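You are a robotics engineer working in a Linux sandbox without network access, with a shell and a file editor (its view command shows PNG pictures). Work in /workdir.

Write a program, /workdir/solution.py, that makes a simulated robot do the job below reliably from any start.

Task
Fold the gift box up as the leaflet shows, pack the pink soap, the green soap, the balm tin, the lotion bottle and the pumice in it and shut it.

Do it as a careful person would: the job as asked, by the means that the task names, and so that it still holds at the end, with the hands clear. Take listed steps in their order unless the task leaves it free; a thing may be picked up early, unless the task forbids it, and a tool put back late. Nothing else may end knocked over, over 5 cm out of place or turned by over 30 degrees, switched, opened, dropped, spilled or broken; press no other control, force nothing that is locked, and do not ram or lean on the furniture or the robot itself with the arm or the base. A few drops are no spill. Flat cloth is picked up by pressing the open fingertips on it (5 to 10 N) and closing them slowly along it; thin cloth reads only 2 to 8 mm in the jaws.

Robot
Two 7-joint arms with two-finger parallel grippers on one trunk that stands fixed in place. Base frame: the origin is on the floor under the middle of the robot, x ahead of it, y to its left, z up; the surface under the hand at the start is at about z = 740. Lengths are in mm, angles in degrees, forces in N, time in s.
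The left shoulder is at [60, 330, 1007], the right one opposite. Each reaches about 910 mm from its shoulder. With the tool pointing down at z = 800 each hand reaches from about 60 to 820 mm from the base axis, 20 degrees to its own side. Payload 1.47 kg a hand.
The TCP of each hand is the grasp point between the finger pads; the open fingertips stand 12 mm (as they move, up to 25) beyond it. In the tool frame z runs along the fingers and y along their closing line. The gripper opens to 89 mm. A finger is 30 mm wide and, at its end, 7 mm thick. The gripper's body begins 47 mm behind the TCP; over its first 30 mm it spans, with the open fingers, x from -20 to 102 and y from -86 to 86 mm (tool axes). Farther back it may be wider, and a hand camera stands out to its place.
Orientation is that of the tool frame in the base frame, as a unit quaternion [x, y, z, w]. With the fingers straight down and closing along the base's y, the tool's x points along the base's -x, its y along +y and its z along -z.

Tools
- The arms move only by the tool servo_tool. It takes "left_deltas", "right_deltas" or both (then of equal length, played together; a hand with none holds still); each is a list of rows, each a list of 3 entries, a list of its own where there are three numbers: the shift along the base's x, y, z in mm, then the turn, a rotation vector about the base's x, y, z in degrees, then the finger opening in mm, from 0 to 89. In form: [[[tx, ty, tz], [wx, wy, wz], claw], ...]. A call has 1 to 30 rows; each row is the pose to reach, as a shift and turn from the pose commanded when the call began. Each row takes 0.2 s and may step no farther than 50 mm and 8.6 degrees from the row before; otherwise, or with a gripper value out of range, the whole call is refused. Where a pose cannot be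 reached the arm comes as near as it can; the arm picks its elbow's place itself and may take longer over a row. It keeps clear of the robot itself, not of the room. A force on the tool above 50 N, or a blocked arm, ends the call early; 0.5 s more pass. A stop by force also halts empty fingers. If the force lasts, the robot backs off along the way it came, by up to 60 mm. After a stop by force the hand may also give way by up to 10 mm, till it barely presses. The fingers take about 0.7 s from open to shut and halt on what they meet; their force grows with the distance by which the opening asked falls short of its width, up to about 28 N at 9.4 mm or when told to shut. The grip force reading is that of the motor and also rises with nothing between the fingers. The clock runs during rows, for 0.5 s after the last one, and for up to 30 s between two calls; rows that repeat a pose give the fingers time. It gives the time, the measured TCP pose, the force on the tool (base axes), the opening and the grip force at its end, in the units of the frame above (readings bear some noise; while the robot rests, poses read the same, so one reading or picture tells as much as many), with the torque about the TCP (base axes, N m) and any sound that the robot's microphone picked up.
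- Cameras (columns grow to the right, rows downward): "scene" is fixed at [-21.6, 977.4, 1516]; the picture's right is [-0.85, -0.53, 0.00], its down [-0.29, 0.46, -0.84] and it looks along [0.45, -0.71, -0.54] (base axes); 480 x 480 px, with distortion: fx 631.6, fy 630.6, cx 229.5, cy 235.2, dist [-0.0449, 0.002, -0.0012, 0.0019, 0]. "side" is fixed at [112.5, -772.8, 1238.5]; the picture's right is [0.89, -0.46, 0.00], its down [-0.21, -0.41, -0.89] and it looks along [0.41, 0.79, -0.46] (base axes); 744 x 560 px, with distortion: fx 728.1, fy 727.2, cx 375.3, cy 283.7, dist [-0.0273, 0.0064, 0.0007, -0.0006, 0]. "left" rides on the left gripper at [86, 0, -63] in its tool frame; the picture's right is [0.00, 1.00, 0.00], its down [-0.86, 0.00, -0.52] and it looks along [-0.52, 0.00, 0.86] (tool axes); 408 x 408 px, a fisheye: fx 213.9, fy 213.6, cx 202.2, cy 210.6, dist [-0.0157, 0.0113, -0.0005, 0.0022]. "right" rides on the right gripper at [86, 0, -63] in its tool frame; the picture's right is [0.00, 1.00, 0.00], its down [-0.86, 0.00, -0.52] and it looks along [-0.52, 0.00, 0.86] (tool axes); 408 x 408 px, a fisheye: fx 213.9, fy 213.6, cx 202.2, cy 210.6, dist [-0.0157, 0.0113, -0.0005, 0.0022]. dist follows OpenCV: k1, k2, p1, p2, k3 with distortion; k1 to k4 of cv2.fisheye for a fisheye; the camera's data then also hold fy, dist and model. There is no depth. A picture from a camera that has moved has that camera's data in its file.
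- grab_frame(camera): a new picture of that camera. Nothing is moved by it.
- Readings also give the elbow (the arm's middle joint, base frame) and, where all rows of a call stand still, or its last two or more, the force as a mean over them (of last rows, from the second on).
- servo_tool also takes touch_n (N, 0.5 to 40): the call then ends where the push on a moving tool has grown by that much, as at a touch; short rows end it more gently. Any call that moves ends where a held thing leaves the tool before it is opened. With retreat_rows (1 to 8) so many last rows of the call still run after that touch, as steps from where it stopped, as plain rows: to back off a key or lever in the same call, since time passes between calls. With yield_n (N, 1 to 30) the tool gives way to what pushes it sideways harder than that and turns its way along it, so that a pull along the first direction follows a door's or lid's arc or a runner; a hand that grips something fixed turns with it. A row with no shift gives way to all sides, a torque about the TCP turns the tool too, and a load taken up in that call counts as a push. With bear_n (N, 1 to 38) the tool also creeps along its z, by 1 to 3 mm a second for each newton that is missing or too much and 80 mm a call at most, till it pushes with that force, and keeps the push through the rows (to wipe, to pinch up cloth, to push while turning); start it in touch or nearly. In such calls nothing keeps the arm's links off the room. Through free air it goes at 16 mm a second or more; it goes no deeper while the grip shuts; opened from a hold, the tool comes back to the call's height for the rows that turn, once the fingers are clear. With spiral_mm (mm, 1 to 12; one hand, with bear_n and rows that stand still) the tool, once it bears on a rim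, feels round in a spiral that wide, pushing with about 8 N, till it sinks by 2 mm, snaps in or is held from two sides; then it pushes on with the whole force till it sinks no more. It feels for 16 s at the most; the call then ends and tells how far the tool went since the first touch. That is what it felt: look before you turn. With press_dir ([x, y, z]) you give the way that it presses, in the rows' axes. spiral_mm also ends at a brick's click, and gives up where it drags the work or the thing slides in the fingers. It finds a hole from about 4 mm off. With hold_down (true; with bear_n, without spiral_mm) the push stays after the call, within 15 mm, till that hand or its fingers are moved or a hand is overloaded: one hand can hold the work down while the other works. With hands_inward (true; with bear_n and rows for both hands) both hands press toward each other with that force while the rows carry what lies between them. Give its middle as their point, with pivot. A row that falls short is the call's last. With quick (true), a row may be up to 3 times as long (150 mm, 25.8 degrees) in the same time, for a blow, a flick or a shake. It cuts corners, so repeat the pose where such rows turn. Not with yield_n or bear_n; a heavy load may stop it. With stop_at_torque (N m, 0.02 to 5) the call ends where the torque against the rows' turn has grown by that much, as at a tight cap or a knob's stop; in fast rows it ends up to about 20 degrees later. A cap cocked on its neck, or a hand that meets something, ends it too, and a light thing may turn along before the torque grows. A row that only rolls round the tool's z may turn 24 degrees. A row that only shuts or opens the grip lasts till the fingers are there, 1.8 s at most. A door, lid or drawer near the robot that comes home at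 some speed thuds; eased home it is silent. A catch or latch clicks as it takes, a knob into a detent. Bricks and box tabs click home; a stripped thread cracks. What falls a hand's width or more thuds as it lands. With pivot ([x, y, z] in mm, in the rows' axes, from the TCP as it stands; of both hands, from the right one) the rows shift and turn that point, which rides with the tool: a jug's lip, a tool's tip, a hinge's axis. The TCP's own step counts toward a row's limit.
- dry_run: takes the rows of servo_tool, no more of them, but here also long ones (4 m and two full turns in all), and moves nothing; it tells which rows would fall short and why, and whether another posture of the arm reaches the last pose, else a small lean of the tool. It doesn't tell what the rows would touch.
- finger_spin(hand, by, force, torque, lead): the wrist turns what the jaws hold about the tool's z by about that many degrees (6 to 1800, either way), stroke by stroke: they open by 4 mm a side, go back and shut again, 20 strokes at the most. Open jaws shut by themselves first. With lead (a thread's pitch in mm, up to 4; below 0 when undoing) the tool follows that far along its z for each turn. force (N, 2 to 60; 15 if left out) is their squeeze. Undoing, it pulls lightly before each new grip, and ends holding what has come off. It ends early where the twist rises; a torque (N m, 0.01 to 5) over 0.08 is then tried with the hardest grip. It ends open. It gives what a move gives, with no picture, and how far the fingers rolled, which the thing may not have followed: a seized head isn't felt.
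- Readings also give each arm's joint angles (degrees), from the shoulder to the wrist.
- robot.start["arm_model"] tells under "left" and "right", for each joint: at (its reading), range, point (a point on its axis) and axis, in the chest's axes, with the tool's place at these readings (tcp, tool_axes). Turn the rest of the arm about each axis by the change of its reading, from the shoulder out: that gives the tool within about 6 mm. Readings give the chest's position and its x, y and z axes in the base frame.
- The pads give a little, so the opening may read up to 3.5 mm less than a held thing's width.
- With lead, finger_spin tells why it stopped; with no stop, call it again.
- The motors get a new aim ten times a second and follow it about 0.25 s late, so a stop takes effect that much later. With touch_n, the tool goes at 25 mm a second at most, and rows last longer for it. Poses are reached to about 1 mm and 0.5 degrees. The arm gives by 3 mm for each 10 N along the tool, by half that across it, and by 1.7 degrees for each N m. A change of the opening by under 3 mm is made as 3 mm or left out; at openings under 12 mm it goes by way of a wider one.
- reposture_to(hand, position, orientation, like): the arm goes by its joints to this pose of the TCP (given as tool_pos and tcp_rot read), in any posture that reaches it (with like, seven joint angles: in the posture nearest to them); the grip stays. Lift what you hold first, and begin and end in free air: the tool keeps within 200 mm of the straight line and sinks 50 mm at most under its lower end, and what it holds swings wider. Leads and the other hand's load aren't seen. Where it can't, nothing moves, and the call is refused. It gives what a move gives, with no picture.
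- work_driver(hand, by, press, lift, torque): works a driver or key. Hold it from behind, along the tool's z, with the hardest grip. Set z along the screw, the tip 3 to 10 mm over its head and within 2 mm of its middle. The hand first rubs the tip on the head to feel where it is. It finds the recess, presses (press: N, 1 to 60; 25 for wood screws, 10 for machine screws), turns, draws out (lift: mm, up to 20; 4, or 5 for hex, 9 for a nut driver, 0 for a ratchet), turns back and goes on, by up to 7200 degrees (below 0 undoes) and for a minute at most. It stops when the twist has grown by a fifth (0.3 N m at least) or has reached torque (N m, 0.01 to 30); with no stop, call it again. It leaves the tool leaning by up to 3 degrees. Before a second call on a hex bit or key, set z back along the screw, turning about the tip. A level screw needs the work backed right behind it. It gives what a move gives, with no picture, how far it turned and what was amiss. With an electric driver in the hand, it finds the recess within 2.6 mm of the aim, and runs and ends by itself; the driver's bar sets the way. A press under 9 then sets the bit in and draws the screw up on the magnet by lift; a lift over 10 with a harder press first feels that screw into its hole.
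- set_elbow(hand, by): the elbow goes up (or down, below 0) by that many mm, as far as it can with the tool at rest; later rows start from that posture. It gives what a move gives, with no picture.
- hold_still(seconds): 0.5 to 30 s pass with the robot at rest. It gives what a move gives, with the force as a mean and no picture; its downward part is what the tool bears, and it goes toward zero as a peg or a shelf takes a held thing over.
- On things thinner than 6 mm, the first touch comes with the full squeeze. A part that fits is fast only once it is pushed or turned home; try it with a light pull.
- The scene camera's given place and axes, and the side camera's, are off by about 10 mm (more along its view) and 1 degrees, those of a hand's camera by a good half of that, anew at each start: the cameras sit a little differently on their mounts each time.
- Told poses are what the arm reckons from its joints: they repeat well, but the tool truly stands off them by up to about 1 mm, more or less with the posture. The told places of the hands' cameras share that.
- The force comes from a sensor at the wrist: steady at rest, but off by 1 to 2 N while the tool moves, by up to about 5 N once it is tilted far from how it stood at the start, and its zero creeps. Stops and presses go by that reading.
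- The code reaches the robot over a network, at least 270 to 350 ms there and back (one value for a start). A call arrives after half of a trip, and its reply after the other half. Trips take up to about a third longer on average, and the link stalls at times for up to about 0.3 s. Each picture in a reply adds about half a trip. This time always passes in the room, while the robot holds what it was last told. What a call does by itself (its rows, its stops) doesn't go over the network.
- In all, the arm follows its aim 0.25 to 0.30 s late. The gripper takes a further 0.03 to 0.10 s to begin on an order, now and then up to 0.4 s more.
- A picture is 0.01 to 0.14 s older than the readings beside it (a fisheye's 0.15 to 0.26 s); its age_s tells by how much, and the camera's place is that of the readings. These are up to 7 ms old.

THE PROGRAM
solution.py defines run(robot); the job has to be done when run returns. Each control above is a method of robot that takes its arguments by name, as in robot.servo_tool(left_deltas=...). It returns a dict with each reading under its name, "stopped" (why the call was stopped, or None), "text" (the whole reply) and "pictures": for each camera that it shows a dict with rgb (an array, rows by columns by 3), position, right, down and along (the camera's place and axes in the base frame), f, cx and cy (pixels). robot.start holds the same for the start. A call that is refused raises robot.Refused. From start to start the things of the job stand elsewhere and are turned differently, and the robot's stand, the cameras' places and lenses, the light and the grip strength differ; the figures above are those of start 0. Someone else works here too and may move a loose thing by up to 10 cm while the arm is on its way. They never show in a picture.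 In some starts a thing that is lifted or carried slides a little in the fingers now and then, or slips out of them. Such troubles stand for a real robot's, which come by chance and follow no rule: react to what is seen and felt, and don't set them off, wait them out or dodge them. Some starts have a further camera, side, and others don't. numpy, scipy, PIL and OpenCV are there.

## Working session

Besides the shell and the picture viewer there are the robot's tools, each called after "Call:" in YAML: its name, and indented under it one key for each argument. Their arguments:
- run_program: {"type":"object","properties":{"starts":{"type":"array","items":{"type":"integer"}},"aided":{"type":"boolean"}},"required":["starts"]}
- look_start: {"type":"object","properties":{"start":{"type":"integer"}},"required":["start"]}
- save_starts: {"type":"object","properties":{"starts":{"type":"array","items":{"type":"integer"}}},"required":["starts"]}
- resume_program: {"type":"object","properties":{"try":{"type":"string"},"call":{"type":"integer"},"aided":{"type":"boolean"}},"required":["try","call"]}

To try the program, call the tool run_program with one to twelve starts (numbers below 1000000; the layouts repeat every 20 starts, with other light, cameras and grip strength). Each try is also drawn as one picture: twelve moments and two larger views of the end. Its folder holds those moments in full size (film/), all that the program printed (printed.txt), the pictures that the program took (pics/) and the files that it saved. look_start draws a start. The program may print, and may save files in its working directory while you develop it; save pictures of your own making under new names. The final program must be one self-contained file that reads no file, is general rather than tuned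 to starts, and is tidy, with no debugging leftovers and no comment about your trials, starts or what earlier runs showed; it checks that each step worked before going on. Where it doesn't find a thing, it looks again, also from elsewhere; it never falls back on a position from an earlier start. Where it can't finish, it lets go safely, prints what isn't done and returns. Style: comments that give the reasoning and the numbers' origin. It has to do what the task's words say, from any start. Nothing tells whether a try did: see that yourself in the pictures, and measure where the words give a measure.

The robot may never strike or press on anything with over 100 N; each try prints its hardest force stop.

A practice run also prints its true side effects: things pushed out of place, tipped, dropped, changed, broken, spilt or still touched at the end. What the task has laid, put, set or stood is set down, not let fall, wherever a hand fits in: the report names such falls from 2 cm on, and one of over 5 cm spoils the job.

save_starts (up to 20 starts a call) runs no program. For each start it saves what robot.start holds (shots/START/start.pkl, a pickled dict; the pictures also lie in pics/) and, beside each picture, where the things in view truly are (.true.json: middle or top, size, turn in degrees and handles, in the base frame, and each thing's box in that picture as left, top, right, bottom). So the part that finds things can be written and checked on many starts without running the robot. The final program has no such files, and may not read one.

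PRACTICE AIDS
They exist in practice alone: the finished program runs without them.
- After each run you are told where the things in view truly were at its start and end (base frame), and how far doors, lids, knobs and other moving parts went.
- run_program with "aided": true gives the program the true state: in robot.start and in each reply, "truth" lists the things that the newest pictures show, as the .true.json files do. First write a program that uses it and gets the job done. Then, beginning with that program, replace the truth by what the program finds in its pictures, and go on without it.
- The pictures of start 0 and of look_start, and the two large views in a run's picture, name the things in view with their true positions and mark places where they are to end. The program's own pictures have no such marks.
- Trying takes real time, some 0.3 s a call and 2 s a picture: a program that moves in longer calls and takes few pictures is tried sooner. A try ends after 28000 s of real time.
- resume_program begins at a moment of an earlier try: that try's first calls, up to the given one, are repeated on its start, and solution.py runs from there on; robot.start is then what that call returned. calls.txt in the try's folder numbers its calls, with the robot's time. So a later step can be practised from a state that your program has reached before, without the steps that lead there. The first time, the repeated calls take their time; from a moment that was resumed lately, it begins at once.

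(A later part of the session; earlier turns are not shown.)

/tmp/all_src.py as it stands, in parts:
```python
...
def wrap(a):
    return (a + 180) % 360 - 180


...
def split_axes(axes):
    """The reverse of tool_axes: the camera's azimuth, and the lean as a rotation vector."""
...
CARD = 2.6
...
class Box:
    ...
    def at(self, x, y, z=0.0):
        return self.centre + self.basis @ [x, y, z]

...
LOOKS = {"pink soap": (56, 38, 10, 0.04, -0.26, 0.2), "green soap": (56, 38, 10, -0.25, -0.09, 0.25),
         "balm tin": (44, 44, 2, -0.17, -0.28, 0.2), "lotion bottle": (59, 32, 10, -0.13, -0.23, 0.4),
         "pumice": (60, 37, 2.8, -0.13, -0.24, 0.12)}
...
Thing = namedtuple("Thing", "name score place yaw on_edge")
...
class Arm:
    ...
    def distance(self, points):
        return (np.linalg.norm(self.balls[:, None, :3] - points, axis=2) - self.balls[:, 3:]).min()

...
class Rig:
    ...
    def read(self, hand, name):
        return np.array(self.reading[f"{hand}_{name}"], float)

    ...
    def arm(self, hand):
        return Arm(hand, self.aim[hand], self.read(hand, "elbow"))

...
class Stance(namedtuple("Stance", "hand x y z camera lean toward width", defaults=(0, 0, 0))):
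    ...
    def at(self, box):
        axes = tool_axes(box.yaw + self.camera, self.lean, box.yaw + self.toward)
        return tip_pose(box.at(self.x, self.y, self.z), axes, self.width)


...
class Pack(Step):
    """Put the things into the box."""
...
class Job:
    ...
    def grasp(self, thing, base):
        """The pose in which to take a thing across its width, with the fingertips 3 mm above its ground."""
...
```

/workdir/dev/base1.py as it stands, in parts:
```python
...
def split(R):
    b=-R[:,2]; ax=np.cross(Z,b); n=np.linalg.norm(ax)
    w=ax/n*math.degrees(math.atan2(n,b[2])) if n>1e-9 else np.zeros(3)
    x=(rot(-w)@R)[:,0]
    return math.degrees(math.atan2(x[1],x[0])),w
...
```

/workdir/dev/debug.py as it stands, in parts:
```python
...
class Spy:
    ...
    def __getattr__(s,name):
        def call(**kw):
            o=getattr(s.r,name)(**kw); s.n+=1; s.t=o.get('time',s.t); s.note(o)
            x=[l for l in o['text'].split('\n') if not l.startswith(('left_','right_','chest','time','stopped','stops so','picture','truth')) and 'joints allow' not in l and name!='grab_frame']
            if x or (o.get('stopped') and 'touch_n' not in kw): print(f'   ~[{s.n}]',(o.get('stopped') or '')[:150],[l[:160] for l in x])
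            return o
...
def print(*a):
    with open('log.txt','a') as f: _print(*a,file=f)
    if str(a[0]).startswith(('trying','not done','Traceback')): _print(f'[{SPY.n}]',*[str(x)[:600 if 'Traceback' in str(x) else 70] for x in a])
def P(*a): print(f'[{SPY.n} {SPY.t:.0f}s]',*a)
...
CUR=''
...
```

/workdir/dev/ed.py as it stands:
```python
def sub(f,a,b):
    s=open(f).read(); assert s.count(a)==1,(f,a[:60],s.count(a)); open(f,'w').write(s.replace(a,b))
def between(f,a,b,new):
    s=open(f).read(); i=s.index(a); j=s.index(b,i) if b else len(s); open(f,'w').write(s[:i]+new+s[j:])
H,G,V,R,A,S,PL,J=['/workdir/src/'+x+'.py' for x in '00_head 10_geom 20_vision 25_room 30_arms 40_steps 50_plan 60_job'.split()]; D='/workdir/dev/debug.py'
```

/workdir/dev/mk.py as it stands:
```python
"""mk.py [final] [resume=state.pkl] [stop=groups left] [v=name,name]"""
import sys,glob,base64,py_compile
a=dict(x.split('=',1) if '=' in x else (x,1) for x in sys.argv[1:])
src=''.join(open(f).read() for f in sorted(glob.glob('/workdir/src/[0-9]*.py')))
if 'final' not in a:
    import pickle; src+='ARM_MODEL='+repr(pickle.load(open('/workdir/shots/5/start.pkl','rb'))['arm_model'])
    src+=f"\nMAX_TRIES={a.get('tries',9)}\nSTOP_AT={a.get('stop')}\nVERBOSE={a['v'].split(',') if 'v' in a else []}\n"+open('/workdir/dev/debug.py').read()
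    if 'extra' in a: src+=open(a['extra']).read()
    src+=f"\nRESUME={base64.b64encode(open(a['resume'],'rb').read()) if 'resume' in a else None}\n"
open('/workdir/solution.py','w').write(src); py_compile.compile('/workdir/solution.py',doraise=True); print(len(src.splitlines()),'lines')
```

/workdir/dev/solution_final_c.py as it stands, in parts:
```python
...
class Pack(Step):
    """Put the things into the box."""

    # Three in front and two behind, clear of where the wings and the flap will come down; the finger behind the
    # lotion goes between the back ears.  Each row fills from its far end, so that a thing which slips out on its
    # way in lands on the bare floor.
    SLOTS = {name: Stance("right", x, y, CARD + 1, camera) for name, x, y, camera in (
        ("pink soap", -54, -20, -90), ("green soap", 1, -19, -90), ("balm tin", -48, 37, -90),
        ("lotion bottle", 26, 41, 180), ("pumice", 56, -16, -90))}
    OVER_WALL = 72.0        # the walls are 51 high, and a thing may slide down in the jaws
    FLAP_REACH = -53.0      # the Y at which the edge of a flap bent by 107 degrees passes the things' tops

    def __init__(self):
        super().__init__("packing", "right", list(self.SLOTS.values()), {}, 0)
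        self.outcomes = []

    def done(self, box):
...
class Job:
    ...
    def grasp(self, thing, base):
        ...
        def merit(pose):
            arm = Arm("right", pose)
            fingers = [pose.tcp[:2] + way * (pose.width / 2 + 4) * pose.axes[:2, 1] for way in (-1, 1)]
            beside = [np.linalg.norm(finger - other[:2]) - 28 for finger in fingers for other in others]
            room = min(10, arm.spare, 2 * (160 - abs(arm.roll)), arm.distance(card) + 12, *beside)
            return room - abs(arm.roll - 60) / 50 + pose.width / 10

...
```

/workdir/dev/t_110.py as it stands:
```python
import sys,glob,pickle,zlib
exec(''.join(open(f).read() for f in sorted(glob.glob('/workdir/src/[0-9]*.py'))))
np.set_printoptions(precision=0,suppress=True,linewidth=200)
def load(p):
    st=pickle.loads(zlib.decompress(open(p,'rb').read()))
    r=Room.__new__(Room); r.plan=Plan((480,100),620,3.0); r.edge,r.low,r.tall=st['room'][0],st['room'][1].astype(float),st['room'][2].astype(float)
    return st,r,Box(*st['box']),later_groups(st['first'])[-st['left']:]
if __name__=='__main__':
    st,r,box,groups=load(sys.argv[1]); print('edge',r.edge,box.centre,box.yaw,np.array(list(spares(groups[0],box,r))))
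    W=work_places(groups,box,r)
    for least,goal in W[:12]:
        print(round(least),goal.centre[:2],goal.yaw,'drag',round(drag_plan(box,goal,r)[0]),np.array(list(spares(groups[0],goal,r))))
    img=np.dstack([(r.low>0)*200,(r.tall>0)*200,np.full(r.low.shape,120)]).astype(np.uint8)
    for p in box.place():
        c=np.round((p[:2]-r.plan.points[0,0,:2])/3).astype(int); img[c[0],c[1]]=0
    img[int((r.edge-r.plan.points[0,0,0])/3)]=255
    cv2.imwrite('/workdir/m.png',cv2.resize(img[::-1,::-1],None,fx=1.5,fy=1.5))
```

View /workdir/m.png

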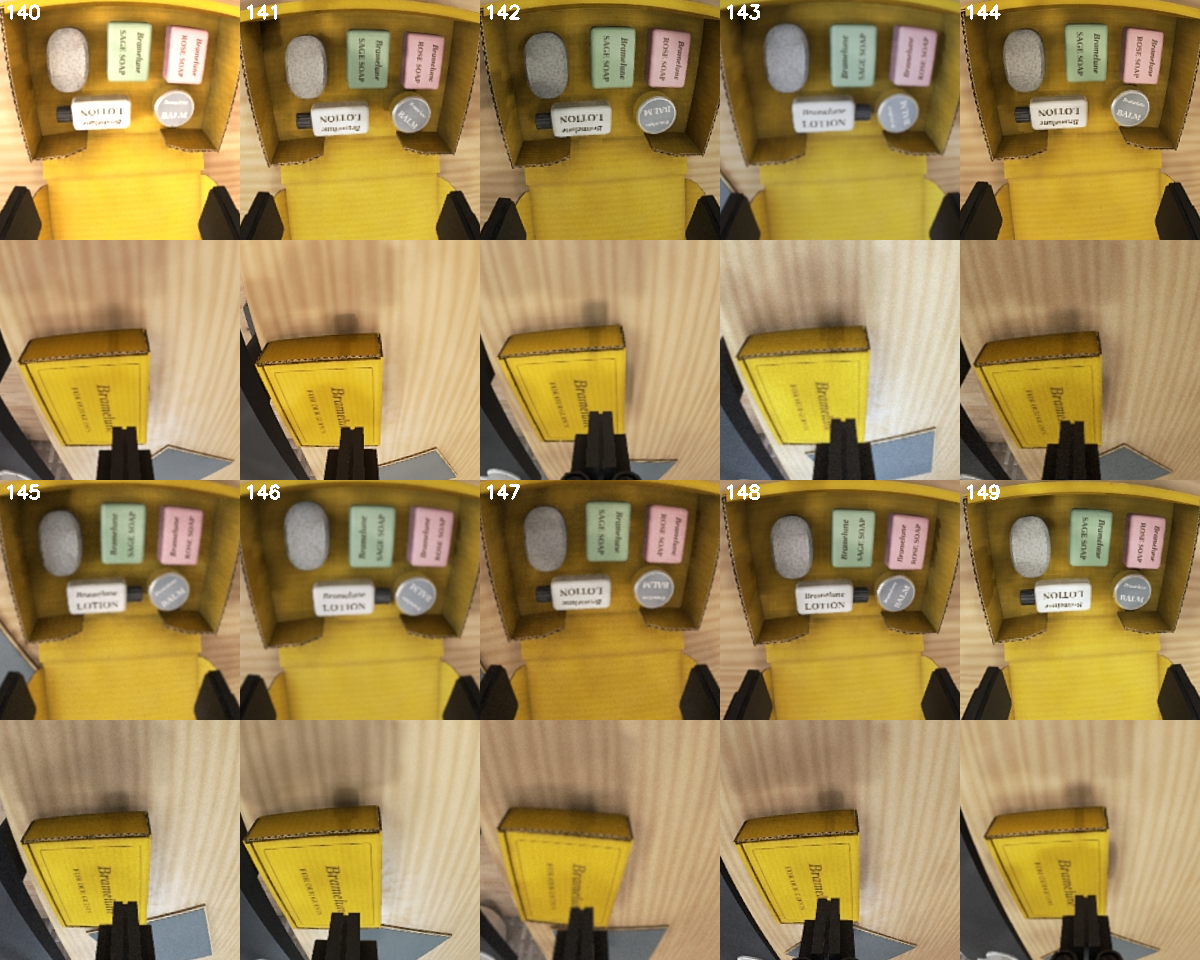

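View /workdir/m2.png

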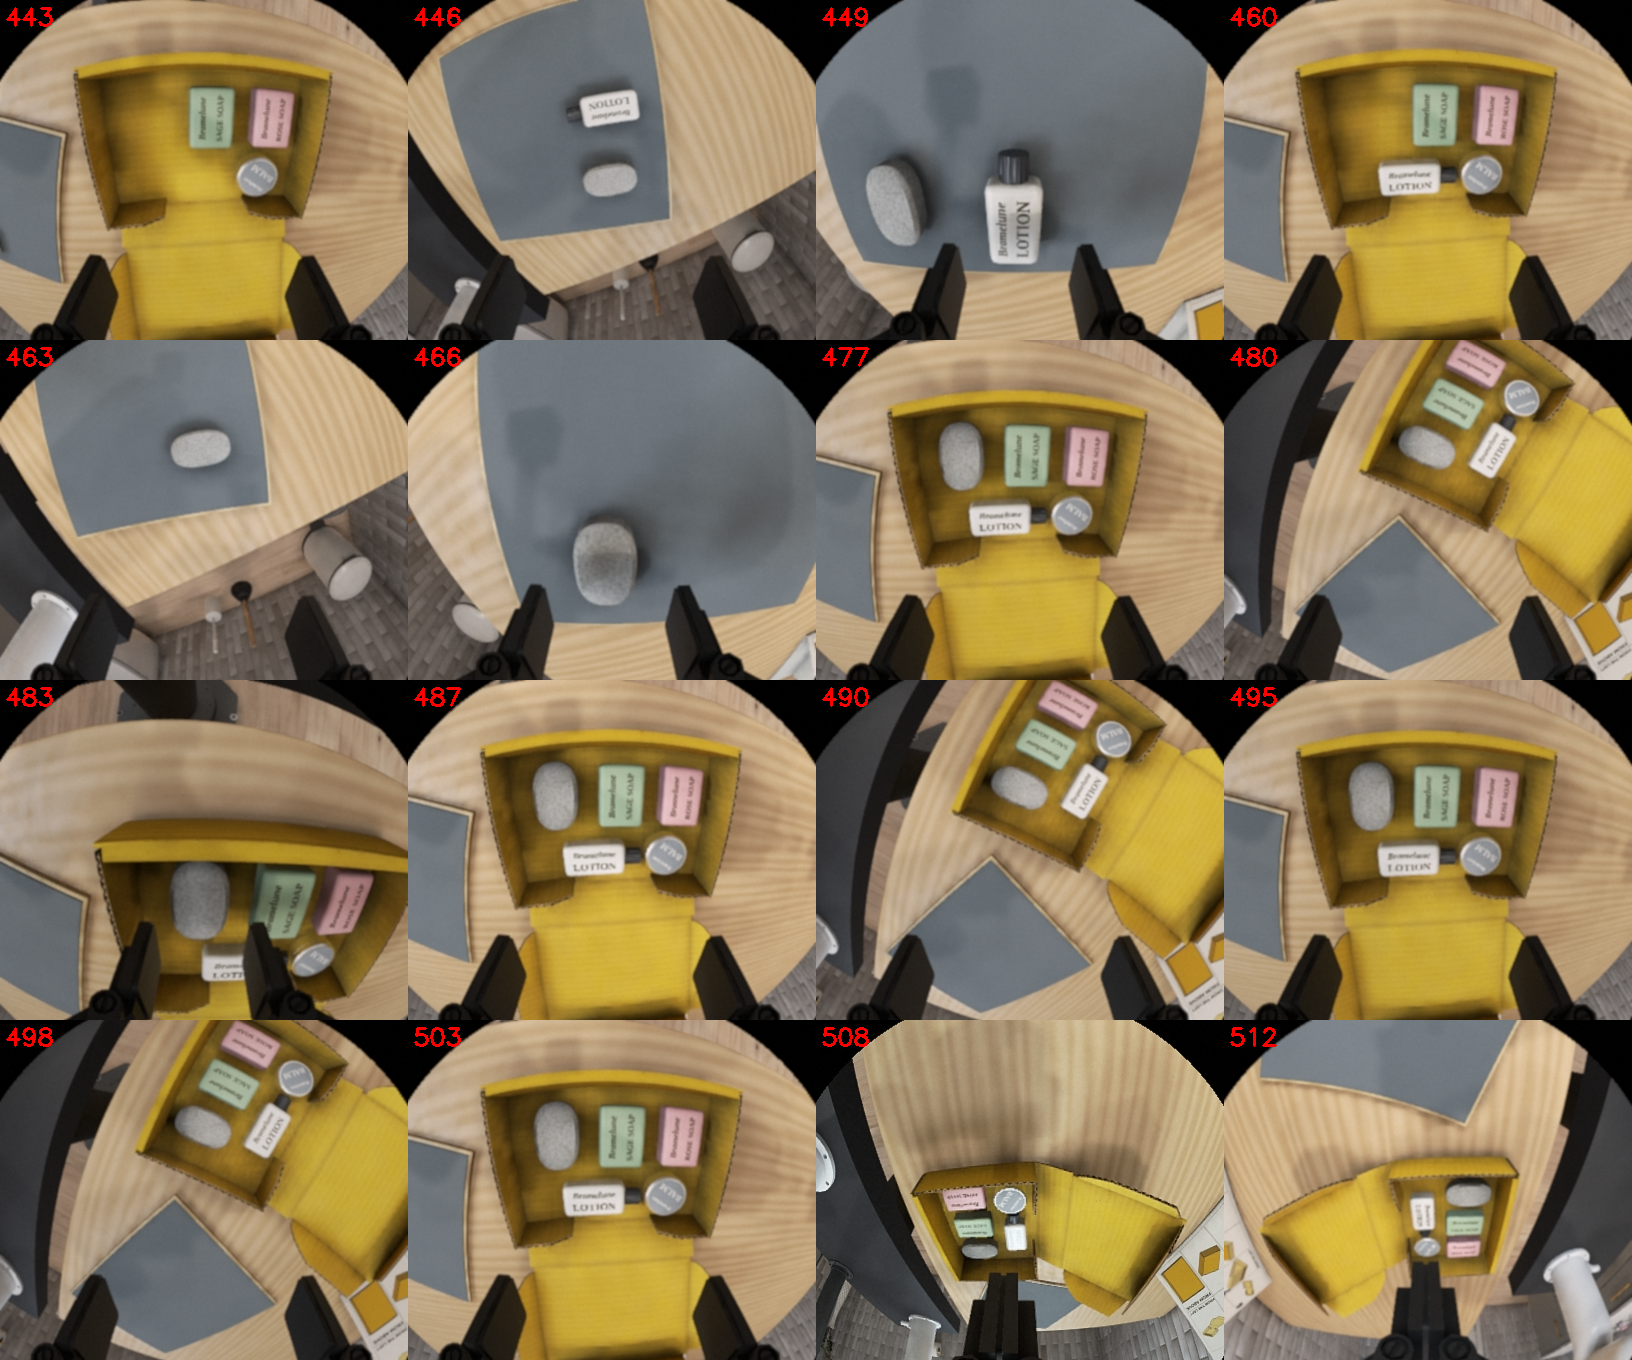

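```bash
cd /workdir && cat > /tmp/e4.py <<'EOF'
exec(open('/workdir/dev/ed.py').read())
sub(J,'''            room = min(10, arm.spare, 2 * (160 - abs(arm.roll)), arm.distance(card) + 12, *beside)
''','''            room = min(10, arm.spare, 2 * (160 - abs(arm.roll)), arm.distance(card) + 12) + min([10, *beside])
''')
sub(S,'("balm tin", -48, 37, -90)','("balm tin", -51, 37, -90)')
sub(S,'("lotion bottle", 26, 41, 180)','("lotion bottle", 27, 41, 180)')
sub(D,"if x or (o.get('stopped') and 'touch_n' not in kw):","if 'limit' in (o.get('stopped') or ''): print('trying FORCE',CUR,[k for k in kw],o['stopped'][:90]); print('FORCE',kw,o['text'])\n            if x or (o.get('stopped') and 'touch_n' not in kw):")
sub(D,"else 70] for x in a]","else 95] for x in a]")
EOF
python3 /tmp/e4.py
cat > /tmp/g.py <<'EOF'
import sys; sys.argv=['x']
exec(open('/workdir/dev/t_110.py').read().split("if __name__")[0])
st,r,box,groups=load('/workdir/runs/084_start133/state_473.pkl')
j=Job.__new__(Job); j.box=box; j.room=r
j.seen={n:box.at(s.x,s.y,22) for n,s in Pack.SLOTS.items()}
for n,s in Pack.SLOTS.items():
    p=j.grasp(Thing(n,1,box.at(s.x,s.y-8*(s.y<0),22),box.yaw+s.camera,False),CARD/2); print(n,p.width-LOOKS[n][1],round(wrap(split_axes(p.axes)[0]-box.yaw)))
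j.seen={}
print(j.grasp(Thing('pumice',1,np.array([450,-100,769.]),30,False),9).width)
EOF
python3 /tmp/g.py; python3 dev/mk.py v=all tries=4
```

```text
pink soap 8 -90
green soap 8 -90
balm tin 24 130
lotion bottle 24 -180
pumice 8 -90
61
1819 lines
```

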